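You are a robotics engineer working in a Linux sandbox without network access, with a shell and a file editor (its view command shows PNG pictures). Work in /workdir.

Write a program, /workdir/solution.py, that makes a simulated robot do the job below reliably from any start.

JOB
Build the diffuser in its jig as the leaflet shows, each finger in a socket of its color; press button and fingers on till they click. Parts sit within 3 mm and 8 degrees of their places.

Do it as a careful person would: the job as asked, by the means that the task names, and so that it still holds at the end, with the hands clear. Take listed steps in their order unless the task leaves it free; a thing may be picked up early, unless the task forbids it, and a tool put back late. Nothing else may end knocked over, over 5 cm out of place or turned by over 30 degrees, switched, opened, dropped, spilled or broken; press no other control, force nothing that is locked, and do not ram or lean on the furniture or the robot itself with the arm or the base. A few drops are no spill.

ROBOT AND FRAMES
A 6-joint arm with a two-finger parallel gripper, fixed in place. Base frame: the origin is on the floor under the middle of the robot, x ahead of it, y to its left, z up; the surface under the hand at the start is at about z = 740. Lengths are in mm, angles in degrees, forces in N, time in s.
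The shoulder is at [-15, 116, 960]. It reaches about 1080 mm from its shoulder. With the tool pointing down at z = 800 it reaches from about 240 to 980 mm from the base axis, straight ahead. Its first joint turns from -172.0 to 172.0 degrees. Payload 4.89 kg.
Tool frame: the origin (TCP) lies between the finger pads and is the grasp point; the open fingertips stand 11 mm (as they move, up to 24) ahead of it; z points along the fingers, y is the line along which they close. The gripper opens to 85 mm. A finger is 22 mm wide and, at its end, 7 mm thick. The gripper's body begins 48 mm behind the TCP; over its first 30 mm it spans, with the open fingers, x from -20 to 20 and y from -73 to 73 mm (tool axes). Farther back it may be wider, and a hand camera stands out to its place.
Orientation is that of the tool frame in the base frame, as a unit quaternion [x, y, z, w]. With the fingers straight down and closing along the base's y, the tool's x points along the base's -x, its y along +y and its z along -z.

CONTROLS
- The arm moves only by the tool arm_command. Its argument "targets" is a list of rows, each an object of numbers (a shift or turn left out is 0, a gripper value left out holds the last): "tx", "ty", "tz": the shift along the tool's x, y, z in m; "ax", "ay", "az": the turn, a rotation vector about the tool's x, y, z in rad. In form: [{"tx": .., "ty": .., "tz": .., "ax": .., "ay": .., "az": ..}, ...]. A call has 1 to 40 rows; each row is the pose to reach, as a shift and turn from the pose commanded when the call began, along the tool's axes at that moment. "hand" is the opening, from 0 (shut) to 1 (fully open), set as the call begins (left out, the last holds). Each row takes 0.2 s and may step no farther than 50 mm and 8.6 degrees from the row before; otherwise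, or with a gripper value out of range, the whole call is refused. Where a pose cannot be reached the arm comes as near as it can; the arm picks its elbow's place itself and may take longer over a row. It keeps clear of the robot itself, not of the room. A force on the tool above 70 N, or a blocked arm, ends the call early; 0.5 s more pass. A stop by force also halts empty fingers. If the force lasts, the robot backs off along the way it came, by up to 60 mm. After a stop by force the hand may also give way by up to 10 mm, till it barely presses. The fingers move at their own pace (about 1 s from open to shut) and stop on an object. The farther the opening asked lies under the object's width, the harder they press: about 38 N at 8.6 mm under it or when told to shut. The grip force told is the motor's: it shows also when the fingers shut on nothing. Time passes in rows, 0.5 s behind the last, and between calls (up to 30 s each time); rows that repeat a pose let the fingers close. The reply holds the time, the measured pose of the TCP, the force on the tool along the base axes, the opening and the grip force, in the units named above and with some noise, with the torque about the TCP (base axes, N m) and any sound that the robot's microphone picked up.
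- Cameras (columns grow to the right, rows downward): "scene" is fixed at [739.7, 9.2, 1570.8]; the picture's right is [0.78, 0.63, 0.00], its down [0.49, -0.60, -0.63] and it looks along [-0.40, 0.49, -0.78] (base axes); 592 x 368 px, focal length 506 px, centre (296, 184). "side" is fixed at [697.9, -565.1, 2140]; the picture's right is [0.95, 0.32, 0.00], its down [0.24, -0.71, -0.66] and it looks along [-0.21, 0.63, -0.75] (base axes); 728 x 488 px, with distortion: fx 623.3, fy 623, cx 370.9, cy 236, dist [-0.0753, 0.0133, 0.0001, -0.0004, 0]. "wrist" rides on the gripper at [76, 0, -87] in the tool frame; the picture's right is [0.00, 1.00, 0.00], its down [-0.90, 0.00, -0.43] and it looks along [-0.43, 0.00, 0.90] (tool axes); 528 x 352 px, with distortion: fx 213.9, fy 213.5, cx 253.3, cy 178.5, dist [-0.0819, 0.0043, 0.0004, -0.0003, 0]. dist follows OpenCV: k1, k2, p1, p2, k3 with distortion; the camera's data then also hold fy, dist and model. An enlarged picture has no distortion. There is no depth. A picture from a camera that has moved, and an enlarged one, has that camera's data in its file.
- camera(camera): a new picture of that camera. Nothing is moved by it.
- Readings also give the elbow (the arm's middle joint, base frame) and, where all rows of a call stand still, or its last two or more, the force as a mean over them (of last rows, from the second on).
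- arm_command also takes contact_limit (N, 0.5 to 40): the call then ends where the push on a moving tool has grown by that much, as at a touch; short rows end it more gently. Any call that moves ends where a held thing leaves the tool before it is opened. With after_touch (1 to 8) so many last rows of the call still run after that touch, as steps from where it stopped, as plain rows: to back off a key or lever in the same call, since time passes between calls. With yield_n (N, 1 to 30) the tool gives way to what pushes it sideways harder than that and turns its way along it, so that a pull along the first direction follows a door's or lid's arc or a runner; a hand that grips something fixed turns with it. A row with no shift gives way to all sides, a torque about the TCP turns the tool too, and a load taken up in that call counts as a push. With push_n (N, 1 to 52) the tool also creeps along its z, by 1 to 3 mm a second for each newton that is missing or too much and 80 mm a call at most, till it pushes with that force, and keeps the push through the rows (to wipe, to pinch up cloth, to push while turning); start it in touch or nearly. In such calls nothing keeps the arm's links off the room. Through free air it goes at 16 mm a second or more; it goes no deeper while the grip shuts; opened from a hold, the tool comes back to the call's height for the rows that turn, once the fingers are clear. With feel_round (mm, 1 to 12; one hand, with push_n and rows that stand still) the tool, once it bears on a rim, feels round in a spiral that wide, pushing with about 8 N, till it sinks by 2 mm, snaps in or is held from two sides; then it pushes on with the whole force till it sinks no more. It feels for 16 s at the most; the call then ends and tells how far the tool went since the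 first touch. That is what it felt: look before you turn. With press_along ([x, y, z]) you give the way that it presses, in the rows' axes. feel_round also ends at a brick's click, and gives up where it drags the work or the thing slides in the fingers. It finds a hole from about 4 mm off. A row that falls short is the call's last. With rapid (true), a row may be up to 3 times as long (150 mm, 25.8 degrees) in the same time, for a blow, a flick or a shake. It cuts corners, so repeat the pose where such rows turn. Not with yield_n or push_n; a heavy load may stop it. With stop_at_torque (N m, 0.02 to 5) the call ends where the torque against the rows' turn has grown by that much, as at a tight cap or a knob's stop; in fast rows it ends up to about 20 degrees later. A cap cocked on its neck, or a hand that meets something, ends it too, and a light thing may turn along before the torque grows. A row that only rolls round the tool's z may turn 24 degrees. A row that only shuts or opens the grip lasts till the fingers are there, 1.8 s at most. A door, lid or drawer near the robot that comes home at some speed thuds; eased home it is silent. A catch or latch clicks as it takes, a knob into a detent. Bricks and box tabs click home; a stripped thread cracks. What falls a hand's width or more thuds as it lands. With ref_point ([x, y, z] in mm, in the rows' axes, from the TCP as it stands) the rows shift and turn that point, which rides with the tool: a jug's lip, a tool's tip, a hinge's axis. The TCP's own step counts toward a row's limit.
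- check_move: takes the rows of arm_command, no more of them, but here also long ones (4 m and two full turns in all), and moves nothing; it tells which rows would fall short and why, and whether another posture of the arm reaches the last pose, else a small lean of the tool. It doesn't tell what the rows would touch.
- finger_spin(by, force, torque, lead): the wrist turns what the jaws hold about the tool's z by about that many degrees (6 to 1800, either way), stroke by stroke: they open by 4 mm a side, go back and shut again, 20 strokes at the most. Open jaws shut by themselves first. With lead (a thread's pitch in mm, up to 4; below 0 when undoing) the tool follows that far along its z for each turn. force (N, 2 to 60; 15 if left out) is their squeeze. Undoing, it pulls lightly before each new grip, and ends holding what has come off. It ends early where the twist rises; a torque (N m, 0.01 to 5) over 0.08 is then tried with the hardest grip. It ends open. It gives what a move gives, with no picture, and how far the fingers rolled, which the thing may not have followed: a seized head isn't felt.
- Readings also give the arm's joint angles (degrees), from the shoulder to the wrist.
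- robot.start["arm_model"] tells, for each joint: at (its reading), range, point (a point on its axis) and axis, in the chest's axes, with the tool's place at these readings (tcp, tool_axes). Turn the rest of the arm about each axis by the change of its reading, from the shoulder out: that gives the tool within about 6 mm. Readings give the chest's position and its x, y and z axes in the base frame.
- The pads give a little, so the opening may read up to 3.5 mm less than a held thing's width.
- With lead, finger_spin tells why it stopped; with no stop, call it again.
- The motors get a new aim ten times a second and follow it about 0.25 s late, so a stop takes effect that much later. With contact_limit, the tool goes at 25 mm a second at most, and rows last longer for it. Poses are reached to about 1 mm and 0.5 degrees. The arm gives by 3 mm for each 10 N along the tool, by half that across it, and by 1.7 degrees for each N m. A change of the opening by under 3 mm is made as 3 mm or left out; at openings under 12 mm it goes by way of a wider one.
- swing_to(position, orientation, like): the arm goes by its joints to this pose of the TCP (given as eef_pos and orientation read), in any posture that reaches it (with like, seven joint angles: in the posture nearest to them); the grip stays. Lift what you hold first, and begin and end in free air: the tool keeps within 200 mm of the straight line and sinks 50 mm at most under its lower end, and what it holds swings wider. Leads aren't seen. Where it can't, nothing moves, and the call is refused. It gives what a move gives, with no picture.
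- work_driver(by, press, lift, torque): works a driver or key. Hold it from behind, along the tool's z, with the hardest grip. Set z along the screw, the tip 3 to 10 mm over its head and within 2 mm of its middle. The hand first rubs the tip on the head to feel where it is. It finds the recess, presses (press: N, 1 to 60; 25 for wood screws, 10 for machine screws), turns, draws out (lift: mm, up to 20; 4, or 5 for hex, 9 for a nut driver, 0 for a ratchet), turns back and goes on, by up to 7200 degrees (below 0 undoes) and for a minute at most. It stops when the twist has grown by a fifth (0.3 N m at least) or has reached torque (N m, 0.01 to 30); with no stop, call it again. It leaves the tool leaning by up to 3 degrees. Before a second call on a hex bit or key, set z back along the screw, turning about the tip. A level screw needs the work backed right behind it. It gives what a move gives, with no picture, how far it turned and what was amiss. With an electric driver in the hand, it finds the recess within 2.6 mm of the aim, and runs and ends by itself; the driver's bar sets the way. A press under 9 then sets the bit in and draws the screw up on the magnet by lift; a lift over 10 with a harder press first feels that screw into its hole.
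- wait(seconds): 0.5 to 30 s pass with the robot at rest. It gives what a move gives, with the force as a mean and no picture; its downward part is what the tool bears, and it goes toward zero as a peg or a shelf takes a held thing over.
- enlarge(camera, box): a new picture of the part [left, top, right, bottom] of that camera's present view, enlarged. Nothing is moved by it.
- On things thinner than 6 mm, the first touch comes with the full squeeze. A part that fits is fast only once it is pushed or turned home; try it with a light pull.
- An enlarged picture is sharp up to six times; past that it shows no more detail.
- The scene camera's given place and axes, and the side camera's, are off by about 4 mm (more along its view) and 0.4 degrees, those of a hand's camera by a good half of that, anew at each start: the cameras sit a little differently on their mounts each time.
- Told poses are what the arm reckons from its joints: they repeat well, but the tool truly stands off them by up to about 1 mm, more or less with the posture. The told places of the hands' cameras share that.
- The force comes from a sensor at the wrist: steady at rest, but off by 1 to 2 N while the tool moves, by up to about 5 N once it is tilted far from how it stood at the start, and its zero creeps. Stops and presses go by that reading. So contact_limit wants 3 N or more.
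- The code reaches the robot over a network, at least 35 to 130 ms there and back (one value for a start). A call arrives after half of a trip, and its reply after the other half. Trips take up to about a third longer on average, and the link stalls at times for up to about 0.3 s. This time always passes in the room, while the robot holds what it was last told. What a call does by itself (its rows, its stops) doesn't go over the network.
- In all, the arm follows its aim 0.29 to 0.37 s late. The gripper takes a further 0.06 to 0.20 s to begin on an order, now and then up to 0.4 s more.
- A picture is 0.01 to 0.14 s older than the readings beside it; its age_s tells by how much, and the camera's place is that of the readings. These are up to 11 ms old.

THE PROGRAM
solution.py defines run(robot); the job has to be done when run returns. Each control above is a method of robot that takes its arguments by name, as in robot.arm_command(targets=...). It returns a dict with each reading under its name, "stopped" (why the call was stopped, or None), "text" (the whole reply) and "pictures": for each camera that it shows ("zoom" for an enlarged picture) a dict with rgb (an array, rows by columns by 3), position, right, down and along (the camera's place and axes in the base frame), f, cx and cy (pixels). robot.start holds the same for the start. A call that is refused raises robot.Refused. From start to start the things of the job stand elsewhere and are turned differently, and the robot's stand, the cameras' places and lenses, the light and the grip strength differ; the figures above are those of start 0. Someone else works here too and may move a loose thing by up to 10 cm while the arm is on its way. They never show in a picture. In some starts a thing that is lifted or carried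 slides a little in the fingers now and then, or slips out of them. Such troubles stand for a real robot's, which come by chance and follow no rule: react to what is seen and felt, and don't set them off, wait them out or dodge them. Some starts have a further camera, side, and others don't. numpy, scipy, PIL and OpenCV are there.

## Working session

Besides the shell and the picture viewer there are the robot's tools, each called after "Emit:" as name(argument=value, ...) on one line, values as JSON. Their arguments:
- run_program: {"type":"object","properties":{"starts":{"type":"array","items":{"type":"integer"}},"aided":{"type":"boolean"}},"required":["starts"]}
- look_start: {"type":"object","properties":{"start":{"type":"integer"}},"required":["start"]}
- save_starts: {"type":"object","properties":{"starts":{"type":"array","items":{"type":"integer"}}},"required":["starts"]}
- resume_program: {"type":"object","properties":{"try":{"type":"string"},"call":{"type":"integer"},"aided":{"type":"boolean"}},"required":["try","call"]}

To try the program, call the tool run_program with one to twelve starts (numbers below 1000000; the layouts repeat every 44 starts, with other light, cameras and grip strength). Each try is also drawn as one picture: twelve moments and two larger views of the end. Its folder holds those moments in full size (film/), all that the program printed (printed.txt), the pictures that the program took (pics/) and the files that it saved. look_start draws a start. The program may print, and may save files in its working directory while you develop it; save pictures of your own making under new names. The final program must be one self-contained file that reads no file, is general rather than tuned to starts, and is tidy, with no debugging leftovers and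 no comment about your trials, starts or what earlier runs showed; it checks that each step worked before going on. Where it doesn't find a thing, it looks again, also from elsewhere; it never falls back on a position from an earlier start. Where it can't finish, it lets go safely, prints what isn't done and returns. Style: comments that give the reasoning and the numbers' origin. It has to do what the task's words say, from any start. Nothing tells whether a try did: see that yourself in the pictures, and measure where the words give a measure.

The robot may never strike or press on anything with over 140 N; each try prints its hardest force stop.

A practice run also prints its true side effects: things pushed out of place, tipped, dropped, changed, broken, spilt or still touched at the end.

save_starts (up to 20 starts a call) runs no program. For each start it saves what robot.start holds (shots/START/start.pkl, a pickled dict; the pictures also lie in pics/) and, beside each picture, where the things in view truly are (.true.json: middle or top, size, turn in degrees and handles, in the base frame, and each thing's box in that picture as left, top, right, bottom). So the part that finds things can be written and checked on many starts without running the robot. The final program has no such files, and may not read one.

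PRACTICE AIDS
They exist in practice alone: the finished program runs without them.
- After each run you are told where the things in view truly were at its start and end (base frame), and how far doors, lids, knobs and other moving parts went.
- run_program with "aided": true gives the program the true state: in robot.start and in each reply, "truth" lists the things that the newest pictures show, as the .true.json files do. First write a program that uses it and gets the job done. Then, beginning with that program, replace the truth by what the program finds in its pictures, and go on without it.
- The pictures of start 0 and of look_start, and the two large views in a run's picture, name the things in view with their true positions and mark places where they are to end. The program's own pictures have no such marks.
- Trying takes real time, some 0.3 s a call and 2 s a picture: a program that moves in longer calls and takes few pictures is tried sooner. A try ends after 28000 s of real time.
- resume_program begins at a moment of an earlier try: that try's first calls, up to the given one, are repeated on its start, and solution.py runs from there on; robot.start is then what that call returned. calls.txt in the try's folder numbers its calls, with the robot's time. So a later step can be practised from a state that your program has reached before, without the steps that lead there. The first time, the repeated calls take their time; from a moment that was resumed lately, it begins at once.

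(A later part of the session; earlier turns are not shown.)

```bash
cd /workdir/dev/src; cat 40_bench.py 50_planner.py
```

```text
# --------------------------------------------------------------- the bench

# The station's frame lies under the jig: x to the right, y away from the robot.
JIG_FROM_RACK = np.array([-150.0, 50.0, 0.0])
LEGS, LEG_TOP = np.array([59 * heading(angle) for angle in (0, 90, 180, 270)]), 74.0
# What the hand keeps off, as corners of boxes: the rack, the neighbours' work (hair rollers
# and their taller heater on the left, a folding brush on the right), and the jig's legs.
BRUSH = np.array([(315, -70, -99), (425, 5, 24)])
KEEP_OFF = [((109, -116, -99), (191, 16, RACK_TOP)), ((-900, -165, -99), (-243, 200, 68)),
            ((-900, -165, -99), (-415, 200, 140)), BRUSH,
            *((leg - (7, 7, 99), leg + (7, 7, LEG_TOP)) for leg in LEGS)]
# The leaflets stand behind the mat and lean back by 35 degrees. Until the foot of the
# diffuser's has been seen, and for the neighbours', the mat's edge plus 25 mm stands for it.
LEAFLET_FOOT, LEAFLET_LEAN, LEAFLET_TOP, LEAFLET_HALF = 149.0, np.radians(35), 275.0, 185.0
# Where parts are sought: between the neighbours, from the bench's edge to the leaflets.
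PARTS_LEFT, PARTS_RIGHT, PARTS_FRONT = -240.0, 420.0, -430.0
TALLEST = 140.0


class Bench:
    """What stands where, and how much room that leaves."""

    def __init__(self, rack):
        self.rack = rack
        self.table = float(rack.p[2])
        self.station = Thing("station", rack.place(JIG_FROM_RACK), rack.R)
        self.bowl = Thing("bowl", self.station.p, rack.R)
        self.loose, self.built = [], []
        self.mirages = []                   # things that looked like parts only from afar
        self.foot = (0.0, LEAFLET_FOOT)     # the leaflet's foot, as slope and offset of a line

    @property
    def holes(self):
        return self.rack.place(RACK_HOLES)

    def fitted(self, kind):
        return [part for part in self.built if part.kind == kind]

    def known(self, kind):
        return [part for part in self.loose if part.kind == kind]

    def missing(self, kind):
        """How many parts of a kind are still to be fitted."""
        return (3 if kind in FINGERS else 1) - len(self.fitted(kind))

    def next_kind(self):
        return next((kind for kind in ORDER if self.missing(kind)), None)

    def home(self, kind):
        """The place of a part on the post. The leaflet's top view has a pink socket toward the reader."""
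        return Thing(kind, self.bowl.p + SEAT[kind] * UP, self.station.R @ turn(-90 * UP))

    def socket(self, index):
        """The place of a finger that is home."""
        plate = self.fitted("plate")[0]
        return Thing(socket_colour(index), plate.place(socket_offset(index) + PLATE_FACE * UP), plate.R)

    def open_sockets(self, colour):
        sockets = [self.socket(index) for index in range(6) if socket_colour(index) == colour]
        return [socket for socket in sockets if all(norm(finger.p - socket.p) > 15 for finger in self.fitted(colour))]

    def on_jig(self, point):
        return norm((point - self.bowl.p)[:2]) < RIM_RADIUS and point[2] > self.table + SEAT["baffle"]

    def floor_at(self, point):
        """The height of what a thing there rests on: face plate, rack or bench."""
        on_rack = (abs(self.rack.own(point)[:2]) < RACK_HALF).all()
        return self.table + (FACE_HOME if self.on_jig(point) else RACK_TOP * on_rack)

    def rests_plainly(self, finger):
        """Is it all on the bench, or all on the rack? Only then one picture tells its pose."""
        floors = {self.floor_at(finger.place(height * UP)) for height in (-PEG, FINGER_TOP[finger.kind])}
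        return len(floors) == 1 and not self.on_jig(finger.middle)

    def leaflet_foot(self, x):
        foot = np.polyval(self.foot, x)
        return np.where(abs(x) < LEAFLET_HALF, foot, np.clip(foot, LEAFLET_FOOT - 20, LEAFLET_FOOT))

    def room(self, points, ignore=None):
        """The least distance from points to anything but the bench top."""
        own = self.station.own(points)
        slope = (self.leaflet_foot(own[:, 0]) - own[:, 1]) * np.cos(LEAFLET_LEAN) + own[:, 2] * np.sin(LEAFLET_LEAN)
        gaps = [np.maximum(slope, own[:, 2] - LEAFLET_TOP).min()]
        near = own[:, 2] < max(TALLEST + 30, own[:, 2].min() + 30)
        own, points = own[near], points[near]
        gaps += [box_distance(np.maximum(low - own, own - high)).min() for low, high in KEEP_OFF]
        gaps += [distance_to(thing, points).min() for thing in [self.bowl] + self.built + self.loose
                 if thing is not ignore]
        return min(gaps)

    def find_leaflet(self, view):
        """Its foot is the nearest thin dark line across the bare bench behind the mat."""
        x, y = np.meshgrid(np.arange(-150.0, 151, 4), np.arange(125.0, 250))
        feet = []
        for slope in np.arange(-0.3, 0.31, 0.01):
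            green = view.sample(view.project(self.station.place(np.stack([x, y + slope * x, 0 * x], -1))))[..., 1]
            darkness = np.median(np.nan_to_num(1 - green[6:] / green[:-6]), axis=1)
            peaks = np.nonzero((darkness > 0.12) & (darkness >= ndimage.maximum_filter1d(darkness, 5)))[0]
            if len(peaks):
                feet.append((darkness[peaks[0]], slope, y[peaks[0] + 6, 0]))
        if feet:
            _, slope, offset = max(feet)
            self.foot = (slope, offset - 5)     # the printed frame, 4 mm in, may have been taken for it

    def behind_jig(self, eye, points):
        """Which points the jig, or what is built on it, hides from an eye. It is taken in slices."""
        slices = [(self.bowl.p, height, radius) for height, radius in
                  ((10, 42), (28, 42), (48, 44), (62, 55), (78, 63), (RIM_TOP, 63))]
        slices += [(leg, height, 9) for leg in self.station.place(LEGS) for height in (12, 30, 48, 66)]
        slices += [(self.bowl.p, height, 49) for height in (105, 123)] * (len(self.built) > 3)
        start = points @ [1, 1j, 0]
        drift = (eye @ [1, 1j, 0] - start) / (eye[2] - points[..., 2])
        return np.any([abs(start + drift * (self.table + height - points[..., 2]) - centre @ [1, 1j, 0]) < radius
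                       for centre, height, radius in slices], axis=0)

    def in_sight(self, view, points):
        """Which points of the search area a picture shows; the fingertips cut in under its middle."""
        local, own = (points - view.p) @ view.R, self.station.own(points)[..., :2]
        on_brush = ((own > BRUSH[0, :2] - 10) & (own < BRUSH[1, :2] + 10)).all(-1)      # it is teal, too
        # The leaflets show pink and teal pictures from about 20 mm above their foot on.
        x, y = np.moveaxis(own, -1, 0)
        in_area = (x > PARTS_LEFT) & (x < PARTS_RIGHT) & (y > PARTS_FRONT) & (y < self.leaflet_foot(x) + 14)
        return (view.shows(points) & (local[..., 1] < TIP_LINE * local[..., 2]) & in_area & ~on_brush
                & ~self.behind_jig(view.p, points))

    def spot(self, view, centre, half):
        """Rough poses of the loose parts in a picture, and of the fingers' colours that are left over."""
        def top_view(height, explained):
            rgb, points = view.without(map(solid_points, explained)).from_above(level(centre, self.table + height), half, 1.0)
            rgb[~self.in_sight(view, points)] = np.nan
            return rgb, points

        found = spot_standing_fingers(view, self.holes[self.in_sight(view, self.holes)])
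        if self.missing("plate"):
            found += spot_plates(*top_view(FINGER_RADIUS, []), self.table)
        low = top_view(FINGER_RADIUS, found)
        others = [part for colour in FINGERS for part in spot_fingers(*low, colour, self.table)]
        if self.missing("button"):
            others += spot_buttons(*low, self.table)
        if self.missing("baffle"):      # the rack's holes look like its bore
            others += [part for part in spot_baffles(*top_view(25, found), self.table)
                       if norm((self.holes - part.p)[:, :2]).min() > 12]
        # A loose plate that is only partly in the picture would pass for strays.
        strays = [] if self.missing("plate") else spot_strays(*top_view(FINGER_RADIUS, found + others), self.table, 70)
        for part in others + strays:
            part.p[2] += self.floor_at(part.middle) - self.table
        return found + others, strays

    def update(self, view, centre, half):
        """Replaces what was known of the part of the bench that the picture shows."""
        found, strays = self.spot(view, centre, half)

        def outdated(part):
            points = solid_points(part)
            return (self.in_sight(view, points).all() and (abs(points - centre)[:, :2] < half).all()
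                    or any(new.kind == part.kind and distance_to(new, part.middle) < 3 for new in found))

        self.loose = [part for part in self.loose if not outdated(part)]
        self.add(found)
        self.add([stray for stray in strays if all(distance_to(part, stray.p) > 10 for part in self.known(stray.kind))])

    def add(self, parts):
        self.loose += [part for part in parts
                       if all(part.kind != ghost.kind or norm(part.middle - ghost.middle) > 8 for ghost in self.mirages)]

    def colours_on_jig(self, ring_colours=FINGERS):
        """The points of each fitted finger, and of the socket rings."""
        rings = [self.socket(index) for index in range(6 * len(self.fitted("plate")))]
        return ([solid_points(part) for part in self.built if part.kind in FINGERS]
                + [ring.place(lathe([(0, SOCKET_RING)])) for ring in rings if ring.kind in ring_colours])

    def update_jig(self, view):
        """Measures bowl and plate anew, as they are loose in the jig, and notes what lies on the plate."""
        bare = view.without(self.colours_on_jig(()), 0)
        bowl = track([bare], self.bowl, STANDING)
        if bowl.match < 0.4:
            raise Setback("the bowl is not seen upright in its jig")
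        self.bowl = bowl
        self.loose = [part for part in self.loose if not self.on_jig(part.middle)]
        for before in self.fitted("plate"):
            plate = track([bare], before, (3, 3, 0.5, 0.1, 0.1, 6))
            self.built[1:] = [part.seen_from(before).carried_by(plate) for part in self.built[1:]]
            for stray in self.spot_on_plate(view, plate.place(PLATE_FACE * UP)):
                if all(norm(stray.p - part.p) > 30 for part in self.known(stray.kind)):     # rings cut a patch in two
                    self.add([stray])

    def spot_on_plate(self, view, face):
        rgb, points = view.without(self.colours_on_jig()).from_above(face + FINGER_RADIUS * UP, RIM_RADIUS, 1.0)
        rgb[norm((points - face)[..., :2]) > RIM_RADIUS - 2] = np.nan
        if self.missing("button"):
            return [part for part in spot_buttons(rgb, points, face[2]) if norm(part.p - face) > 20]
        return spot_strays(rgb, points, face[2], 40) + [
            socket for colour in FINGERS for socket in self.open_sockets(colour) if socket_filled(view, socket)]

    def spot_on_post(self, view, kind):
        """A part that slipped out of the hand may have come down over the post by itself."""
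        guesses = [self.home(kind)]
        if kind == "plate":
            guesses = spot_plates(*view.from_above(guesses[0].place(PLATE_FACE * UP), 75, 1.0), guesses[0].p[2])
        return [part for part in (track([view], guess, ON_POST[kind]) for guess in guesses) if part.match > 0.6]


# ------------------------------------------------------------ planning poses

WRIST_RADIUS = 68.0
# Room that is ample, that will just do, and that is kept while travelling fast.
AMPLE, SCANT, TRAVEL = 7.0, 2.5, 14.0
# A TCP this high over the bench takes any part over the built diffuser.
CRUISE = 180.0
HOVER = 14.0        # free height under pads or part before a careful descent
RELEASE = 7.0       # the pads give by up to 3.5 mm, so this much more frees a part
# The lean for taking a lying finger; the other 50 degrees are swung out at the rack.
# More would bring the camera down on the bench.
UPEND = -40.0


@dataclass(eq=False)
class Grip:
    """A tool pose at a part, the opening to come with, and the widths it may close to."""
    pose: Pose
    opening: float
    widths: list
    shifting: bool = False      # good only for laying the part elsewhere
    hover: Pose = None          # where the hand comes from and goes back to


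class Planner:
    """Chooses poses and routes that are in reach and clear of everything known."""

    def __init__(self, linkage, bench):
        self.linkage, self.bench = linkage, bench
        self.tried = []         # grips that have failed since the last good one

    def pose(self, point, yaw, tilt=0.0):
        """With the yaw unwrapped into the last joint's range."""
        home = self.linkage.homeward(point)
        return Pose(np.array(point, float), home + wrap(yaw - home), tilt)

    # -- room

    def margin(self, pose, opening, load=None, ignore=None):
        """The room round hand, wrist and load (in tool coordinates); -inf if out of reach."""
        wrist = self.linkage.wrist(pose)
        if wrist is None:
            return -np.inf
        pads, rest = (pose.place(points) for points in hand_points(round(opening)))
        # The pads work 1 mm over a floor on purpose, so only what stands beside them counts.
        points = [rest, pads + AMPLE / 2 * UP]
        if load is not None:
            points.append(pose.place(solid_points(load)))
        return min(self.bench.room(np.concatenate(points), ignore), rest[:, 2].min() - self.bench.table + AMPLE / 2,
                   self.bench.room(wrist, ignore) - WRIST_RADIUS, wrist[:, 2].min() - self.bench.table - WRIST_RADIUS)

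    def raised(self, pose, z):
        """pose lifted to z. Reach shrinks with height, so it is drawn in where it has to be."""
        inward = level(self.linkage.base - pose.p, 0)
        for pull in range(0, 61, 6):
            lifted = pose.at(level(pose.p, max(pose.p[2], z)) + pull * inward / norm(inward))
            if self.linkage.wrist(lifted) is not None:
                break
        return lifted

    def way_up(self, pose, hover):
        yield pose
        yield from pose.line_to(hover, 15)
        yield from hover.line_to(self.raised(hover, self.bench.table + CRUISE), 20)

    def way_margin(self, poses, opening, needed, load=None, ignore=None):
        """The least room at any of the poses; it ends early where that is under what is needed."""
        least = np.inf
        for pose in poses:
            least = min(least, self.margin(pose, opening, load, ignore))
            if least < needed:
                break
        return least

    def working_margin(self, pose, opening, needed, ignore=None):
        """The room at a pose and on the way up from it."""
        return self.way_margin(self.way_up(pose, pose.shifted(45 * UP)), opening, needed, ignore=ignore)

    @staticmethod
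    def choose(options, margin_of, least=SCANT, ample=AMPLE):
        """The first option with ample room, else the roomiest that will do, else None."""
        best = None
        for option in options:
            margin = margin_of(option, least)
            if margin >= ample:
                return option
            if margin >= least:
                best, least = option, margin + 0.5
        return best

    def route(self, start, goal, opening, load=None):
        """Corners of the lowest clear way: up, across and down, else by way of easier reach."""
        def inward(pose):
            spoke = level(pose.p - self.linkage.base, 0)
            return Pose(pose.p - spoke * max(0.0, 1 - 700 / norm(spoke)), pose.yaw)

        def can_lift(pose, lifted):     # every pose was chosen with room straight above it
            return norm((lifted.p - pose.p)[:2]) < 1 or self.way_margin(pose.line_to(lifted, 15), opening, 0, load) > 0

        for detour in (False, True):
            for height in self.bench.table + np.arange(60, 331, 30):
                first, last = self.raised(start, height), self.raised(goal, height)
                corners = [first] + [inward(first), inward(last)] * detour + [last]
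                across = [pose for a, b in zip([first] + corners, corners) for pose in a.line_to(b, 20, 6)]
                if (self.way_margin(across[::-1], opening, TRAVEL, load) >= TRAVEL
                        and can_lift(start, first) and can_lift(goal, last)):
                    return corners + [goal]
        return None

    # -- looking

    def gaze(self, target, distance, yaw, tilt=0.0, aim=0.15):
        """The pose that has target before the camera; aim 0.15 is the middle of its free view."""
        pose = self.pose(target, yaw, tilt)
        return self.pose(target - pose.R @ (CAMERA_AT + distance * np.array([-aim, 0, 1]) / np.hypot(aim, 1)), yaw, tilt)

    def lookout(self, target, distance, radius, opening, yaw, load=None, other_eye=None):
        """A pose to see a patch from as steeply as may be, past the jig, with little turning from yaw.

        For depth, the line of sight is kept 25 degrees or more from that of the other eye.
        """
        patch = target + lathe([(0, radius)])[::6]
        options = []
        for turned, tilt, farther in itertools.product(range(-165, 166, 15), range(-40, 31, 10), (0, 40)):
            pose = self.gaze(target, distance + farther, yaw + turned, tilt)
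            eye = pose.place(CAMERA_AT)
            if other_eye is None or angle_between(eye - target, other_eye - target) > 25:
                hidden = 0 if self.bench.on_jig(target) else self.bench.behind_jig(eye, patch).mean()
                options.append((300 * hidden + max(angle_between(eye - target, UP), 9) + 0.3 * abs(tilt)
                                + 0.1 * abs(pose.yaw - yaw) + 0.2 * farther, pose))
        return next((pose for _, pose in sorted(options, key=lambda option: option[0])
                     if self.margin(pose, opening, load) >= TRAVEL and self.working_margin(pose, opening, 0) > 0), None)

    # -- gripping

    def upright_grips(self, part):
        """Round the hub of a standing part, with the pads' middle line crossing its axis."""
        width, low, middle = HUB[part.kind]
        for tilt in (0, -7, 7, -14, 14, -24, 24):
            ahead = (low + tip_drop(width, tilt) - middle) / np.cos(np.radians(tilt))
            for turned in sorted(range(-165, 166, 15), key=abs):
                pose = self.pose(part.p, self.linkage.homeward(part.p) + turned, tilt)
                yield Grip(pose.at(part.place(middle * UP) - ahead * pose.R[:, 2]), width + 11, [width])

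    def floor_pose(self, point, floor, yaw, tilt):
        """The pads' low corner 1 mm over the floor, and point in the middle of what they cover."""
        sine, cosine = abs(np.sin(np.radians(tilt))), np.cos(np.radians(tilt))
        rise = point[2] - floor - 1
        inset = min(PAD_HALF, rise / max(2 * sine, 1e-6))
        on_pad = np.array([-np.sign(tilt) * (PAD_HALF - inset), 0, tip_lead(14) - (rise - inset * sine) / cosine])
        pose = self.pose(point, yaw, tilt)
        return pose.at(point - pose.R @ on_pad)

    def upending_grips(self, finger):
        """Leaning over the tip. The pads cover the thick end and leave 5 mm of peg free below them."""
        pose = self.floor_pose(finger.place(13 * UP), floor_under(finger), bearing(finger.axis),
                               UPEND - 0.4 * FINGER_DIP[finger.kind])
        return [Grip(pose, opening, [14]) for opening in (25, 21)]

    def shifting_grips(self, finger, askews, tilts, shifts):
        """Grips on a finger in any pose. Taken askew it turns into line; at 90 degrees it is held by its ends."""
        points, length = solid_points(finger), PEG + FINGER_TOP[finger.kind]
        floors = [floor for floor in self.bench.table + np.array([0, RACK_TOP, FACE_HOME])
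                  if 4 < finger.middle[2] - floor < 25]
        for askew, tilt, side, (shift, spare), floor in itertools.product(askews, tilts, (0, 180), shifts, floors):
            yaw = bearing(finger.axis) + side + askew
            if abs(tilt) < 20 or not shift:     # a leaning pad has only its corner at the finger's height
                yield Grip(self.floor_pose(finger.middle + shift * heading(yaw), floor, yaw, tilt),
                           np.ptp(points @ heading(yaw + 90)) + spare, [14, length], shifting=True)

    def approaches(self, grips, part):
        """Each grip from straight above; beside the bowl, which overhangs, also from aslant."""
        top = solid_points(part)[:, 2].max()
        for grip in grips:
            pose = grip.pose
            if any(norm(pose.p - old.p) < 4 and norm(pose.R - old.R).max() < 0.15 for old in self.tried):
                continue
            rise = top + HOVER - (pose.p[2] - tip_drop(14, pose.tilt))
            yield replace(grip, hover=pose.shifted(rise * UP))
            if pose.tilt and norm((part.p - self.bench.bowl.p)[:2]) < 110:
                back = np.sign(pose.tilt) * np.tan(np.radians(max(abs(pose.tilt), 35))) * heading(pose.yaw)
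                yield replace(grip, hover=pose.shifted(rise * (UP - back)))

    def grip_margin(self, part, grip, needed):
        """The hand's room, in and out. The part only has to come free; it may brush what it lay against."""
        margin = self.way_margin(self.way_up(grip.pose, grip.hover), grip.opening, needed, ignore=part)
        if margin < needed:
            return margin
        load = solid_points(part.seen_from(grip.pose))
        at_rest, *lifted = (self.bench.room(pose.place(load), part) for pose in self.way_up(grip.pose, grip.hover))
        return margin if min(lifted) > min(at_rest, 0) - 2 else -np.inf

    def choose_grip(self, part):
        """The most useful grip that there is room for, or None. Each kind has its least room."""
        kinds = [(self.upright_grips(part), SCANT)] * bool(part.upright)
        if part.kind in FINGERS:
            if lies_flat(part):
                kinds.append((self.upending_grips(part), 5.0))
            tilts, shifts = (0, -6, 6, -13, 13, -22, 22, -32, 32), ((0, 10), (0, 7), (6, 7), (-6, 7))
            kinds.append((self.shifting_grips(part, (0, 90, 18, -18, 35, -35), tilts, shifts), SCANT))
            # In a tight corner: more lean, more shift, less to spare, and at last any angle.
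            tilts, shifts = tilts + (-42, 42, 52), [(shift, 5) for shift in (0, 6, -6, 12, -12)]
            kinds += [(self.shifting_grips(part, askews, tilts, shifts), 0.5)
                      for askews in ((0, 90, 15, -15, 30, -30), (83, -83, 45, -45, 60, -60, 72, -72))]
        chosen = (self.choose(self.approaches(grips, part), partial(self.grip_margin, part), least)
                  for grips, least in kinds)
        return next(filter(None, chosen), None)

    # -- placing

    def holding(self, held, point, yaw, tilt):
        """The pose that brings a held part's origin to point."""
        pose = self.pose(point, yaw, tilt)
        return pose.at(point - pose.R @ held.p)

    def free_spots(self, part):
        """Open places on the bench before the jig, the most central first."""
        spots = [self.bench.station.place(np.array([x, y, 0.0])) for x in range(-160, 161, 40)
                 for y in range(-130, -331, -40)]
        need = 40 + SOLIDS[part.kind][0][3]
        return sorted((spot for spot in spots if self.bench.room(spot[None] + 5 * UP) > need),
                      key=lambda spot: norm(spot - self.bench.station.place(np.array([0, -210.0, 0]))))


def upright_tilt(held):
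    """The hand's tilt at which a held part stands upright."""
    return float(np.degrees(np.arctan2(held.axis[0], -held.axis[2])))


def between_pads(held, width):
    """A part as the closing pads leave it: centred, and a finger in line with them."""
    if held.kind in FINGERS and width > 20:     # held by its ends
        return held
    axis = held.axis * [1, 0, 1] / np.hypot(held.axis[0], held.axis[2])
    side = np.array([0.0, 1.0, 0.0])
    R = held.R if held.kind == "plate" else np.c_[np.cross(side, axis), side, axis]
    return Thing(held.kind, held.middle * [1, 0, 1] - MIDDLE[held.kind] * R[:, 2], R)
```

```bash
cd /workdir/dev/src; cat 60_eyes.py 70_worker.py
```

```text
# ---------------------------------------------------------- the hand's camera

CREAM = np.array([1.12, 1.08, 1.0])     # the rack's colour against the bench's white


class Eyes:
    """Takes pictures with the hand's camera, corrected for its mount and colour cast."""

    def __init__(self, robot, arm):
        self.robot, self.arm = robot, arm
        self.mount, self.white = np.zeros(6), np.full(3, 170.0)
        self.lens = View(robot.start["pictures"]["wrist"])      # kept in tool coordinates
        self.lens.p, self.lens.R = CAMERA_AT, arm.tool.R.T @ self.lens.R
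        self.offsets = []

    def view(self, reply):
        """The told camera place can stand 2 mm off the told tool, the same way in any pose.

        Turning the hand would double that error, so it is taken out; the mean is free of noise.
        """
        self.arm.reading = {**self.arm.reading, **reply}
        picture, = reply["pictures"].values()
        self.offsets.append(picture["position"] - self.arm.tool.place(CAMERA_AT))
        return View({**picture, "position": picture["position"] - np.mean(self.offsets, 0)}, self.mount, self.white)

    def whole(self):
        return self.view(self.robot.camera(camera="wrist"))

    def zoom(self, points, lowest_row=np.inf):
        """An enlargement round the points; past six times it would show no more."""
        pixels = self.lens.project(self.arm.tool.own(points))
        pixels = np.clip(pixels, 0, np.minimum(self.lens.size, (np.inf, lowest_row)))
        low, high = pixels.min(0), pixels.max(0)
        half = self.lens.size / 2 * np.clip(((high - low + 8) / self.lens.size).max(), 1 / 6, 1)
        middle = np.clip((low + high) / 2, half, self.lens.size - half)
        box = np.rint(np.r_[middle - half, middle + half]).astype(int).tolist()
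        return self.view(self.robot.enlarge(camera="wrist", box=box))

    def patch(self, centre, radius):
        """A picture of the bench round a point."""
        return self.zoom(centre + lathe([(0, radius)]), self.lens.centre[1] + TIP_LINE * self.lens.focal[1])

    def close_up(self, thing, rim=5.0):
        """A picture of a thing, with the hand's own fingers blanked out."""
        view = self.zoom(swollen(solid_points(thing), rim))
        gap, tip = self.arm.width / 2 - 0.8, tip_lead(self.arm.width) + 0.8
        for low, high in (((-12, gap, tip - 40), (12, gap + 17, tip)), ((-20, gap + 2, -60), (20, gap + 34, tip - 40))):
            for side in (1, -1):
                view.blank(self.arm.tool.place(box_points(low, high, 99) * [1, side, 1]))
        return view

    def balance(self, view, rack):
        board = view.from_above(rack.p + RACK_TOP * UP, 30, 2.0)[0]
        self.white = self.white * np.nanmedian(board, axis=(0, 1)) / CREAM

    @staticmethod
    def sight_holes(view, rack):
        """The numbers of the rack's open holes in a picture, and their pixels."""
        rgb, points = view.from_above(rack.p + RACK_TOP * UP, 80, 0.5)
        spots = [patch.mean(0) for patch in blobs(dark_spots(rgb, points, 20, 0.75), points, 55, 130)]
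        holes, sighted = rack.place(RACK_HOLES), {}
        for spot in spots:
            number = int(norm(holes - spot).argmin())
            hole = track([view], Thing("hole", spot, np.eye(3)), STANDING, (1.5, 0.8, 0.6))
            if norm(holes[number] - spot) < 15 and hole.match > 0.8:
                sighted[number] = view.project(hole.p)
        return sighted

    def calibrate(self, sightings, rack):
        """Solves for the mount and the rack's pose so that all pictures agree on the holes."""
        def errors(values):
            holes = rack.moved(np.r_[values[6:9], 0, 0, values[9]]).place(RACK_HOLES)
            misses = []
            for view, sighted in sightings:
                view.remount(values[:6])
                misses += [(view.project(holes[k]) - pixel) * view.depth(holes[k]) / view.focal
                           for k, pixel in sighted.items()]
            # Holes are found to 0.2 mm; the task gives the mount as off by about 2.5 mm and 0.25 degrees.
            return np.r_[np.ravel(misses) / 0.2, values / [2.5, 2.5, 4, 0.25, 0.25, 0.25, 30, 30, 10, 10]]

        fit = least_squares(errors, np.r_[self.mount, np.zeros(4)], loss="soft_l1", f_scale=2.0)
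        self.mount = fit.x[:6]
        return rack.moved(np.r_[fit.x[6:9], 0, 0, fit.x[9]]), 0.2 * np.sqrt(np.mean(fit.fun[:-10] ** 2))


# ------------------------------------------------ moving, looking, handling

# How far a held part's pose may have changed, along and about its own axes. The pads fix y.
# It slides downward between them, which in a hand that swings may be along x as well.
HELD_UPRIGHT, HELD_LEANING = (0.5, 0.3, 4, 0.3, 3, 0.1), (2.5, 0.3, 3, 0.3, 4, 0.1)
HELD_PLATE = (1.5, 1.5, 3, 4, 4, 4)
TOUCH = 5.0         # N; the moving force reading is off by up to 2
# Places in the station's frame from which the bench is searched: all round the jig; then
# in between and farther out, under the bowl between the jig's legs, and on the bowl.
SURVEY = [(0, 115, 0), (150, 50, 0), (150, -190, 0), (-110, -190, 0), (-130, 50, 0)]
NOOKS = [(0, -300, 0), (0, -110, 0), (-170, -60, 0), (-80, 120, 0), (80, 120, 0), (280, -40, 0), (280, -280, 0),
         (50, -50, 0), (50, 50, 0), (-50, 50, 0), (-50, -50, 0), (0, 0, FACE_HOME)]


class Worker:
    """The basic skills. Each raises Setback where it did not work."""

    def __init__(self, robot):
        self.robot = robot
        self.arm = Arm(robot)
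        self.eyes = Eyes(robot, self.arm)
        self.bench = self.planner = None
        self.held = None        # the part in the hand, in tool coordinates
        self.grip = None        # how it was taken
        self.lost_at = None     # where to look first for a part that went astray

    # -- moving

    def travel(self, goal):
        if goal is None:
            raise Setback("no pose with enough room")
        corners = self.planner.route(self.arm.pose, goal, self.arm.opening, self.held)
        if corners is None:
            raise Setback("no clear way there")
        poses, last = [], self.arm.pose
        for corner in corners:
            if norm(corner.p - last.p) + abs(corner.yaw - last.yaw) + abs(corner.tilt - last.tilt) > 0.5:
                # The arm lags by 0.3 s, so it waits at each corner rather than cut it.
                poses += last.line_to(corner, 35 if self.held else 45) + [corner] * 2
                last = corner
        arrived = self.arm.send(poses + [goal])
        self.check_grip()
        if not arrived:
            raise Setback("the arm did not get where it was sent")

    def check_grip(self):
        if self.held and self.arm.width < self.arm.opening - 4:
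            lost, self.held = self.held.carried_by(self.arm.tool), None
            self.lost_at = level(lost.p, self.bench.floor_at(lost.p))
            self.arm.set_hand(self.arm.opening)     # until it opens, the robot stops every move
            self.arm.slide(self.arm.pose.p + HOVER * UP)
            raise Setback(f"the {NAMES[lost.kind]} slipped out of the hand")

    # -- looking

    def find_station(self):
        """Finds the rack in the first pictures, or else by a look round from above."""
        views = [View(self.robot.start["pictures"][name], white=self.eyes.white)
                 for name in ("wrist", "scene", "side") if name in self.robot.start["pictures"]]
        for view in itertools.chain(views, self.look_round()):
            rack = spot_rack(view, NOMINAL_TABLE, self.arm.linkage.base)
            if rack and self.calibrate(rack):
                return
        raise GiveUp("the station was not found")

    def look_round(self):
        base = self.arm.linkage.base
        first = bearing(self.arm.p - base)
        self.arm.slide(level(self.arm.p, NOMINAL_TABLE + 340), 45)
        for turned in (0, 25, 50, 25, 0, -25, -50):
            point = level(base + 560 * heading(first + turned), NOMINAL_TABLE + 340)
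            goal = Pose(point, self.arm.linkage.homeward(point))
            self.arm.send(self.arm.pose.line_to(goal) + [goal] * 2)
            yield self.eyes.whole()

    def calibrate(self, rack):
        """Looks at the rack from three sides, near and far, and aslant for the depth."""
        self.bench = Bench(rack)
        self.planner = Planner(self.arm.linkage, self.bench)
        home, sightings = self.arm.linkage.homeward(rack.p), []
        for turned, tilt, distance in ((0, 0, 300), (90, 0, 300), (90, 0, 185), (90, -25, 220),
                                       (0, -30, 220), (0, 0, 190), (-90, 0, 185), (-90, 0, 300)):
            pose = self.planner.gaze(rack.p + RACK_TOP * UP, distance, home + turned, tilt)
            if not self.planner.route(self.arm.pose, pose, self.arm.opening):
                continue
            self.travel(pose)
            view = self.eyes.patch(rack.p + RACK_TOP * UP, 80 if sightings else 125)
            if not sightings:
                rack = spot_rack(view, rack.p[2], self.arm.linkage.base)
                if rack is None:
                    return False
                self.eyes.balance(view, rack)
            sightings.append((view, self.eyes.sight_holes(view, rack)))
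        if sum(len(sighted) >= 3 for _, sighted in sightings) < 5:
            return False
        rack, miss = self.eyes.calibrate(sightings, rack)
        self.bench = self.planner.bench = Bench(rack)
        return miss < 0.6

    def look_at(self, target, distance, radius, yaw=None, other_eye=None):
        yaw = self.arm.pose.yaw if yaw is None else yaw
        self.travel(self.planner.lookout(target, distance, radius, self.arm.opening, yaw, self.held, other_eye))

    def find_leaflet(self):
        behind = self.bench.station.place(np.array([0.0, LEAFLET_FOOT, 0.0]))
        self.look_at(behind, 340, 20, self.arm.linkage.homeward(behind))
        self.bench.find_leaflet(self.eyes.patch(self.bench.station.place(np.array([0.0, 185.0, 0.0])), 165))

    def look_into_bowl(self, yaw=None):
        """Brings what is known of the jig up to date. Gives the picture."""
        bench, kind = self.bench, self.bench.next_kind()
        self.look_at(bench.bowl.p + RIM_TOP * UP, 190, 50, yaw)
        view = self.eyes.close_up(Thing("plate", bench.bowl.p + RIM_TOP * UP, np.eye(3)))
        bench.update_jig(view)
        if kind in ON_POST and not bench.known(kind):
            bench.add(bench.spot_on_post(view, kind))
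        return view

    def scan(self, centre, radius):
        """Brings the list of loose parts up to date round a point."""
        self.bench.update(self.eyes.patch(centre, radius), centre, 1.3 * radius)

    def survey(self, place):
        """A wide look round a place. One that cannot be got at is left to the looks beside it."""
        with contextlib.suppress(Setback):
            if self.bench.on_jig(place):
                self.look_into_bowl()
            else:
                self.look_at(place, 340, 20, self.arm.linkage.homeward(place))
                self.scan(place, 210)

    def search(self, kind):
        """Looks from place to place till all parts of a kind are accounted for."""
        bench, near, self.lost_at = self.bench, self.lost_at, None
        places = list(bench.station.place(np.array(SURVEY + NOOKS)))
        if near is not None:
            places = sorted([near] + places, key=lambda place: norm((place - near)[:2]))
        for place in places:
            self.survey(place)
            if len(bench.known(kind)) >= bench.missing(kind):
                return
        if not bench.known(kind):
            bench.mirages.clear()
            raise Setback(f"no {NAMES[kind]} was found")

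    def locate(self, kind, effort=lambda part: 0):
        """A fresh, exact pose of a loose part; someone may have moved it since it was last seen."""
        bench = self.bench
        for _ in range(6):
            if self.lost_at is not None or not bench.known(kind):
                self.search(kind)
            target = min(bench.known(kind), key=effort).middle
            if bench.on_jig(target):
                self.look_into_bowl()
            else:
                self.look_at(level(target, bench.table), 250, 50 if kind == "plate" else 24)
                self.scan(level(target, bench.table), 130)
            part = min(bench.known(kind), key=lambda part: norm(part.middle - target), default=None)
            exact = part and norm((part.middle - target)[:2]) < 25 and self.measure(part)
            if exact:
                return exact
        raise Setback(f"no {NAMES[kind]} was recognised from close by")

    def measure(self, part):
        """The exact pose of a loose part that is before the camera, or None if it is no such part."""
        bench, view = self.bench, self.eyes.close_up(part, 12)
        guesses = [part] if part.upright else [part, end_for_end(part)]
        exact = max((track([view], guess, resting_freedom(guess)) for guess in guesses), key=lambda fit: fit.match)
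        enough = 0.6
        if part.kind in FINGERS and (exact.match < 0.85 or not bench.rests_plainly(exact)):
            exact, enough = self.study(part, view, exact), 0.5
        bench.loose.remove(part)
        if exact.match < enough:
            bench.mirages.append(part)
            return None
        bench.loose.append(exact)
        return exact

    def study(self, rough, view, plain):
        """A finger's pose from two sides, for one that may lean on something; plain is the one view's answer."""
        self.look_at(rough.middle, 200, 15, other_eye=view.p)
        others = [solid_points(part) for part in self.bench.known(rough.kind) if part is not rough]
        views = [picture.without(others + self.bench.colours_on_jig([rough.kind]), 1.5)
                 for picture in (view, self.eyes.close_up(rough, 20))]
        plain = track(views, plain, resting_freedom(plain))
        free = [track(views, guess, FREE) for guess in [plain] + fingers_from_silhouettes(views, rough)]
        # A freer fit always matches a little better.
        return max([plain] + free, key=lambda fit: fit.match + 0.1 * (fit is plain))

    def see_in_hand(self):
        """Measures how the part sits in the fingers now."""
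        tool = self.arm.tool
        expected = self.held.carried_by(tool)
        view = self.eyes.close_up(expected)
        swung = abs(self.arm.pose.tilt - self.grip.pose.tilt) > 20
        freedom = HELD_PLATE if expected.kind == "plate" else HELD_LEANING if swung else HELD_UPRIGHT
        near, far = (track([view], expected, freedom, spans) for spans in ((1.5, 0.8, 0.6), (6, 3, 1.5, 0.8, 0.6)))
        seen = far if far.match > near.match + 0.1 else near
        # A small change is as likely the picture's error as a real one.
        if seen.match > 0.5 and (norm(seen.p - expected.p) > 1.0 or angle_between(seen.axis, expected.axis) > 3):
            self.held = seen.seen_from(tool)

    # -- handling

    def pick(self, part):
        arm, grip = self.arm, self.planner.choose_grip(part)
        if grip is None:
            self.planner.tried.clear()
            raise Setback(f"there is no room to take the {NAMES[part.kind]}")
        self.planner.tried.append(grip.pose)
        arm.set_hand(grip.opening)
        self.travel(grip.hover)
        there = track([self.eyes.close_up(part)], part, resting_freedom(part), (2.0, 1.0, 0.8))
        if there.match < 0.35 or norm(there.middle - part.middle) > 3:
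            raise Setback(f"the {NAMES[part.kind]} is no longer where it was")
        if arm.feel(grip.pose.p, TOUCH) and arm.p[2] > grip.pose.p[2] + 1.5:
            arm.slide(grip.hover.p)
            raise Setback(f"the hand touched something on its way to the {NAMES[part.kind]}")
        arm.centre_on(grip.pose.p)
        arm.set_hand(0)
        if not any(-4 < arm.width - width < 2.5 for width in grip.widths):      # on nothing, or wedged askew
            arm.set_hand(grip.opening)
            arm.slide(grip.hover.p)
            raise Setback(f"the fingers did not close on the {NAMES[part.kind]}")
        self.bench.loose.remove(part)
        self.planner.tried.clear()
        self.held, self.grip = between_pads(part.seen_from(arm.tool), arm.width), grip
        arm.slide(grip.hover.p, 8)
        self.check_grip()

    def let_go(self, rise):
        """Opens just enough to come free, and draws straight up."""
        self.held = None
        self.arm.set_hand(self.arm.opening + RELEASE)
        self.arm.slide(self.arm.pose.p + rise * UP)

    def set_aside(self):
        """Puts the held part down in the open, as it lay; a finger so that it can be upended."""
        planner, table, tilt = self.planner, self.bench.table, self.grip.pose.tilt
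        as_taken = self.held.carried_by(self.grip.pose.at(np.zeros(3)))
        height = max(-solid_points(as_taken)[:, 2].min(), tip_drop(14, tilt))
        lies = as_taken.kind in FINGERS and not as_taken.upright

        def laid(pose):
            part = self.held.carried_by(pose)
            return lying_finger(part.kind, part.p, bearing(part.axis), table) if lies else part

        def margin(pose, needed):
            room = planner.working_margin(pose, self.arm.opening + RELEASE, needed)
            if not lies or room < needed:
                return room
            # It may roll a little, so the next grip is given 6 mm to spare.
            return min(room, planner.working_margin(planner.upending_grips(laid(pose))[0].pose, 25, needed + 6) - 6)

        poses = (planner.pose(level(spot, table + height), self.arm.pose.yaw + turned, tilt)
                 for spot in planner.free_spots(self.held) for turned in sorted(range(-180, 180, 20), key=abs))
        # With its tip toward the robot a finger is easiest to upend.
        pose = planner.choose((pose for pose in poses if not lies
                               or abs(wrap(bearing(laid(pose).axis) - self.arm.linkage.homeward(pose.p))) < 50), margin)
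        if pose is None:
            raise GiveUp("there is no free place on the bench")
        self.travel(pose.shifted(22 * UP))
        self.arm.feel(pose.p - 6 * UP, TOUCH - 1, 3)
        self.check_grip()
        self.bench.loose.append(laid(pose))
        self.let_go(45)
```

```bash
cd /workdir/dev/src; cat 80_job.py; cat ../wrap.py; cat ../lg
```

```text
# ------------------------------------------------------------------ the job

PRESS = 26.0        # N; button and fingers click home at under 20
# Where to try next if a part meets the rim of its hole, in the hand's axes: along the pads
# first, since they fix the other direction. The chamfers take in 1.5 mm to each side.
TRIALS = [(0, 0), (2, 0), (-2, 0), (0, 2), (0, -2), (4, 0), (-4, 0)]
# A peg that stops this far under the rim is in its hole; the chamfer alone gives 1.5 mm.
PEG_IN = 2.8


class Job(Worker):
    """The leaflet's steps."""

    def build(self):
        self.persist(self.find_station)
        self.persist(self.find_leaflet)
        for place in self.bench.station.place(np.array(SURVEY)):
            self.survey(place)
        self.persist(self.look_into_bowl)
        while kind := self.bench.next_kind():
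            self.persist(self.fit_finger if kind in FINGERS else self.fit_on_post, kind)
            print(f"{NAMES[kind]} fitted")
        self.persist(self.inspect)

    def persist(self, step, *arguments):
        for _ in range(10):
            try:
                self.put_back()
                return step(*arguments)
            except Setback as setback:
                print(f"trying again: {setback}")
        raise GiveUp("a step failed ten times")

    def put_back(self):
        """Frees the hand: a finger that was taken upright goes into the rack, all else on the bench."""
        if self.held and self.held.kind in FINGERS and not self.grip.shifting and abs(upright_tilt(self.held)) < 20:
            with contextlib.suppress(Setback):
                self.stand_in_rack()
        if self.held:
            self.set_aside()

    def withdraw(self):
        self.put_back()
        front = self.bench.station.place(np.array([0.0, -230.0, 280.0]))
        self.travel(self.planner.pose(front, self.arm.pose.yaw))

    def undone(self):
        """The names of the parts that are not fitted."""
        return [NAMES[kind] for kind in ORDER for _ in range(self.bench.missing(kind) if self.bench else 1)]

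    # -- mating

    def mate(self, point, yaws, entry, depth, aside=None):
        """Lowers the held part, upright, toward point till it is so deep in its mate.

        yaws gives the hand's possible headings. The rim is met entry mm over point. A part
        may have slid in the pads unseen, so after a miss the height of the rim is felt on
        the bare top, aside from the hole.
        """
        def plan():
            poses = (self.planner.holding(self.held, point, yaw, upright_tilt(self.held)) for yaw in yaws())
            pose = self.planner.choose(poses, lambda pose, needed: self.planner.working_margin(
                pose.shifted(PEG * UP), self.arm.opening + RELEASE, needed, self.bench.bowl if entry > 30 else None))
            if pose is None:
                raise Setback(f"there is no room to fit the {NAMES[self.held.kind]}")
            return pose

        # From 30 mm up the camera sees a finger clear of its socket's ring, which has the same colour.
        self.travel(plan().shifted((entry + 30) * UP))
        self.see_in_hand()
        pose = plan()
        if angle_between(self.held.carried_by(pose).axis, UP) > 5:
            raise Setback(f"the {NAMES[self.held.kind]} has turned in the fingers")
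        shifts = [along * heading(pose.yaw) + across * heading(pose.yaw + 90) for along, across in TRIALS]
        if aside is not None:
            shifts[1:1] = [aside, shifts[0]]
        rim = pose.p[2] + entry
        for shift in shifts:
            stop = self.touch_down(pose.shifted(shift), rim + PEG)
            if shift is aside:
                rim = stop
            elif stop < rim - depth:
                return
            self.arm.slide(level(self.arm.pose.p, max(rim, stop) + PEG + 3))
        self.arm.slide(self.arm.pose.p + HOVER * UP)
        raise Setback(f"the {NAMES[self.held.kind]} did not go in")

    def touch_down(self, aim, height):
        """From a height over aim down to a light touch. Gives the height of the stop."""
        arm, ready = self.arm, aim.at(level(aim.p, height))
        arm.send(arm.pose.line_to(ready, 8) + [ready] * 2)
        arm.centre_on(aim.p)
        self.check_grip()
        arm.feel(level(arm.pose.p, aim.p[2] - 10), TOUCH, 2)
        self.check_grip()
        return arm.p[2]

    def press(self):
        """Presses on in steps of about 5 N till it clicks, and takes the load off again."""
        arm, start = self.arm, self.arm.pose.p
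        for depth in np.arange(2.5, 23, 2.5):
            if arm.clicked or arm.force[2] > PRESS:
                break
            arm.slide(start - depth * UP, 1.3)
            self.check_grip()
        arm.slide(level(start, arm.p[2]), 3)

    def press_home(self, home):
        """Presses on a part's top with the shut fingertips, where the pads' friction was not enough."""
        arm, top = self.arm, home.place((SOLIDS[home.kind][-1][1] + tip_lead(0)) * UP)
        arm.set_hand(0)
        yaws = self.yaws_near_home(bearing(home.p - self.bench.bowl.p) + np.arange(0, 360, 90))
        self.bench.loose = [part for part in self.bench.loose if norm(part.p - home.p) > 10]
        pose = self.planner.choose((self.planner.pose(top, yaw) for yaw in yaws),
                                   lambda pose, needed: self.planner.working_margin(pose, 0, needed))
        self.travel(pose and pose.shifted(30 * UP))
        arm.clicked = False
        if abs(self.touch_down(pose, top[2] + HOVER) - top[2]) < 5:
            self.press()
        is_down = abs(arm.p[2] - top[2]) < 3.5
        arm.slide(arm.pose.p + 30 * UP)
        if not (arm.clicked or is_down):
            raise Setback(f"the {NAMES[home.kind]} does not click home")

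    def true_up(self):
        """Turns the plate back to its heading by the finger that has just clicked in.

        The bowl turns easily in the jig, so every finger can leave it a degree or two off.
        """
        arm, centre = self.arm, self.bench.fitted("plate")[0].p
        spoke = self.held.carried_by(arm.tool).p - centre
        error = np.clip(wrap(bearing(spoke) - bearing(self.bench.home("plate").R[:, 0]), 60), -5, 5)
        if abs(error) > 1.5:
            goal = Pose(centre + turn(-error * UP) @ (arm.pose.p - centre), arm.pose.yaw - error, arm.pose.tilt)
            arm.send(arm.pose.line_to(goal, 1) + [goal] * 2)

    def yaws_near_home(self, angles):
        home = self.arm.linkage.homeward(self.bench.bowl.p)
        return sorted(angles, key=lambda angle: abs(wrap(angle - home)))

    # -- checking

    def confirm(self, home):
        """Counts a part as fitted only once it is seen at its place."""
        self.bench.built.append(home)       # the hand has to keep off it already
        try:
            view = self.look_into_bowl()
            if home.kind in FINGERS:
                there = socket_filled(view, self.bench.built[-1])
            else:
                seen = track([view], home, ON_POST[home.kind])
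                there = seen.match > 0.4 and sits_at(seen, home)
            if not there:
                raise Setback(f"the {NAMES[home.kind]} is not at its place")
        except Setback:
            self.lost_at = self.bench.built.pop().p
            raise

    def inspect(self):
        view, bench = self.look_into_bowl(), self.bench
        whole = all(socket_filled(view, bench.socket(index)) for index in range(6))
        if not (whole and sits_at(bench.fitted("plate")[0], bench.home("plate"))):
            raise GiveUp("the finished diffuser does not look like the leaflet's")

    # -- the steps

    def fit_on_post(self, kind):
        """Baffle, plate and button are all taken by the hub and lowered over the post."""
        part, arm = self.locate(kind), self.arm
        home, entry = self.bench.home(kind), POST_TOP - SEAT[kind]

        def yaws():
            if kind != "plate":
                return self.yaws_near_home(arm.linkage.homeward(home.p) + np.arange(0, 360, 30))
            first = arm.pose.yaw + bearing(home.R[:, 0]) - bearing(self.held.carried_by(arm.pose).R[:, 0])
            return self.yaws_near_home(first + np.arange(0, 360, 120))

        arm.clicked = False
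        if sits_at(part, home):
            self.bench.loose.remove(part)
        else:
            self.pick(part)
            self.mate(home.p, yaws, entry, max(entry - 10, 4))
            if kind == "button":
                self.press()
            self.let_go(entry + 20)
        self.lost_at = home.p
        if kind == "button" and not arm.clicked:
            self.press_home(home)
        self.lost_at = None
        self.confirm(home)

    def fit_finger(self, colour):
        """Takes a finger through as many stages as it needs: into the open, the rack, a socket."""
        def effort(finger):
            """One that is on the plate or the rack is in the others' way."""
            grip = self.planner.choose_grip(finger)
            return grip is None, -self.bench.floor_at(finger.middle), bool(grip and grip.shifting)

        for _ in range(6):
            finger = self.locate(colour, effort)
            for socket in self.bench.open_sockets(colour):
                if sits_at(finger, socket, 2):
                    self.press_home(socket)
                    return self.confirm(socket)
            self.pick(finger)
            if self.grip.shifting:
                self.set_aside()
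            elif abs(upright_tilt(self.held)) > 3:
                self.stand_in_rack()
            else:
                return self.plug_in()
        raise Setback("the finger would not stand in the rack")

    def stand_in_rack(self):
        """A leaning pad's corner meets the rack first; the finger drops the last 3 mm by itself."""
        bench, planner, colour, tilt = self.bench, self.planner, self.held.kind, upright_tilt(self.held)
        holes = [hole for hole in bench.holes
                 if all(distance_to(part, hole) > 30 for part in bench.loose if part.middle[2] > hole[2])]
        options = ((hole, self.arm.pose.yaw + turned) for turned in sorted(range(-180, 180, 15), key=abs) for hole in holes)
        best = planner.choose(options, lambda option, needed: planner.working_margin(
            planner.holding(self.held, option[0] + 14 * UP, option[1], tilt), self.arm.opening + RELEASE, needed),
            SCANT + 6, AMPLE + 6)
        if best is None:
            raise Setback("there is no room at the rack")
        hole, yaw = best
        inward = level(bench.rack.p - hole, 0)
        self.mate(hole, lambda: [yaw], PEG, PEG_IN, 14 * inward / norm(inward))
        bench.loose.append(Thing(colour, hole, np.eye(3)))
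        self.let_go(45)

    def plug_in(self):
        """The pads close along the circle of sockets, where they pass between the neighbours."""
        bench, arm, colour = self.bench, self.arm, self.held.kind

        def next_socket():
            """Where something lies on the plate, the socket farthest from it."""
            socket = max(bench.open_sockets(colour),
                         key=lambda socket: min([50] + [distance_to(part, socket.p) for part in bench.loose]))
            outward = bearing(socket.p - bench.bowl.p)
            return socket, outward, self.yaws_near_home([outward, outward + 180])

        self.look_into_bowl(self.planner.pose(bench.bowl.p, next_socket()[2][0]).yaw)
        socket, outward, yaws = next_socket()
        arm.clicked = False
        self.mate(socket.p, lambda: yaws, PEG, PEG_IN, 10 * heading(outward))
        self.press()
        if arm.clicked:
            self.true_up()
        self.let_go(45)
        self.lost_at = socket.p
        if not arm.clicked:
            self.press_home(socket)
        self.lost_at = None
        self.confirm(socket)


def sits_at(part, home, slack=1.0):
    """The task's measure, 3 mm and 8 degrees. The plate repeats every 120 degrees; all else is round."""
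    turned = wrap(bearing(part.R[:, 0]) - bearing(home.R[:, 0]), 120) * (part.kind == "plate")
    return norm(part.p - home.p) < 3 * slack and max(angle_between(part.axis, home.axis), abs(turned)) < 8 * slack


def run(robot):
    job = Job(robot)
    try:
        job.build()
    except (Setback, GiveUp, robot.Refused) as reason:
        print(f"Stopped: {reason}. Not fitted: {', '.join(job.undone()) or 'nothing'}.")
    try:
        if job.bench:
            job.withdraw()
    except (Setback, GiveUp, robot.Refused) as reason:
        print(f"Could not withdraw: {reason}.")


# ---- development logging only
import pickle, builtins, traceback
np.set_printoptions(suppress=True, precision=2, linewidth=250)
_LOG = open('log.txt', 'w'); _S = {'n': 0, 'truth': [], 'job': None, 'pic': None}
def _log(*a):
    j = _S['job']; builtins.print(f"[{_S['n']:3d} {j.arm.reading['time'] if j else 0:6.1f}]", *a, file=_LOG, flush=True)
def print(*a):
    _log('PRINT', *a)
    if not str(a[0]).endswith('fitted'): builtins.print(_S['n'], *a)
class _Robot:
    def __init__(s, r): s.r = r; s.start = r.start; s.Refused = r.Refused
    def __getattr__(s, name):
        def call(**kw):
            r = getattr(s.r, name)(**kw); _S['n'] += 1
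            if r.get('pictures'):
                _S['truth'] = r.get('truth', []); pic = list(r['pictures'].values())[0]; j = _S['job']
                pickle.dump(dict(pic, position=pic['position'] - np.mean(j.eyes.offsets + [pic['position'] - j.arm.tool.place(CAMERA_AT)], 0), rgb=cv2.imencode('.png', np.asarray(pic['rgb']))[1], tool=(j.arm.tool.p, j.arm.tool.R), width=j.arm.width, held=j.held and (j.held.kind, j.held.p, j.held.R), mount=j.eyes.mount, white=j.eyes.white, truth=_S['truth']), open(f"p{_S['n']:03d}.pkl", 'wb'))
            if name == 'arm_command':
                extra = [l[:110] for l in r['text'].splitlines() if l.split(':')[0] not in ('time', 'eef_pos', 'orientation', 'contact_force', 'mean force', 'moment', 'gripper_width', 'finger_force', 'joint angles', 'elbow', 'chest position', 'chest axes') and not l.startswith('joints allow')]
                extra = [e for e in extra if not e.startswith('stops so far')]
                if extra or len(kw) > 1 or _S.get('all'): _log('    .', {k: round(v, 2) for k, v in kw.items() if k != 'targets'}, r['eef_pos'], 'F', r['contact_force'], 'w', r['gripper_width'], r['finger_force'], [e.split(':')[0] if 'changed by' in e else e for e in extra])
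            return r
        return call
def _fmt(x):
    if isinstance(x, Thing): return f"<{x.kind} {x.p} ax{x.axis} x{bearing(x.R[:,0]):.0f} m{x.match:.2f}>"
    if isinstance(x, Pose): return f"P({x.p} {x.yaw:.0f} {x.tilt:.1f})"
    if isinstance(x, Grip): return f"G({_fmt(x.pose)} open {x.opening:.0f} {'shift' if x.shifting else ''} way {(x.hover.p - x.pose.p).round()})"
    return '' if callable(x) or isinstance(x, View) else str(x)
_NAME = dict(NAMES, button='center button')
def _truth(t):
    mid = t.place(UP * {'pink': 13.8, 'teal': 8.35, 'baffle': 12.5, 'plate': 11, 'button': 8.7, 'bowl': 56}[t.kind])
    c = [x for x in _S['truth'] if x['name'] == _NAME.get(t.kind, 'diffuser bowl')]
    if not c: return ''
    x = min(c, key=lambda x: norm(mid - x['centre'])); return f"true-own {(x['centre'] - mid).round(1)} tilt {x['tilt']} yaw {x['yaw']}"
def _wrap(cls, name, after=None):
    f = getattr(cls, name)
    def g(self, *a, **k):
        if not after: _log(name, *map(_fmt, a))
        r = f(self, *a, **k)
        if after: after(self, r, *a)
        return r
    setattr(cls, name, g)
for _n in ('pick', 'set_aside', 'survey', 'let_go', 'search', 'study'): _wrap(Worker, _n)
for _n in ('fit_on_post', 'fit_finger', 'stand_in_rack', 'plug_in', 'press_home', 'true_up', 'touch_down'): _wrap(Job, _n)
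_track = track
def track(views, guess, freedom, *a, **k):
    t = _track(views, guess, freedom, *a, **k)
    if guess.kind != 'hole': _log('  track', _fmt(t), 'd', guess.own(t.p).round(1), 'dax', (t.axis @ guess.R)[:2], _truth(t))
    return t
def _state(self, r, *a):
    b = self.bench; _log('  loose', [(p.kind, *b.station.own(p.middle)[:2].round().astype(int).tolist()) for p in b.loose])
    pickle.dump(dict(args=a, rack=(b.rack.p, b.rack.R), bowl=b.bowl.p, foot=b.foot, loose=[(p.kind, p.p, p.R) for p in b.loose], built=[(p.kind, p.p, p.R) for p in b.built]), open(f"s{_S['n']:03d}.pkl", 'wb'))
_wrap(Worker, 'scan', _state)
_wrap(Bench, 'update_jig', lambda s, r, v: _state(_S['job'], r))
_wrap(Bench, 'find_leaflet', lambda s, r, v: _log('foot', s.foot))
_wrap(Eyes, 'calibrate', lambda s, r, *a: _log('calib', s.mount, _fmt(r[0]), r[1], s.white))
_wrap(Arm, 'centre_on', lambda s, r, p: _log('    centred', (s.p - p)[:2]))
_sf = socket_filled
def socket_filled(view, home):
    r = _sf(view, home); m = [float(np.nanmedian(tone(view.sample(view.project(home.place(lathe([(0, radius)])))[None]), home.kind))) for radius in (1.0, SOCKET_RING - 1)]
    _S.setdefault('sf', []).append(round(m[0] / m[1], 2))
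    if r or m[0] / m[1] > .25: _log('  mouth/ring', round(m[0] / m[1], 2), r, _truth(home))
    return r
_pick = Worker.pick
def _pick2(self, part):
    g = self.planner.choose_grip(part); _log('  grip', _fmt(g)); return _pick(self, part)
Worker.pick = _pick2
_press = Job.press
def _press2(self):
    _S['all'] = 1
    try: _press(self)
    finally: _S['all'] = 0
Job.press = _press2
_init = Job.__init__
def _init2(self, robot):
    _init(self, robot); _S['job'] = self
Job.__init__ = _init2
_run = run
def run(robot):
    try: _run(_Robot(robot))
    except Exception: builtins.print(traceback.format_exc()[-1200:])
    _log('ratios', sorted(_S.get('sf', [])))
#!/bin/sh
awk -F'[][]' -v a=$2 -v b=$3 '{split($2,x," "); if (x[1]>=a && x[1]<=b) print}' /workdir/runs/$1/log.txt | grep -v centred | sed 's/  */ /g' | cut -c1-${4:-190}
```

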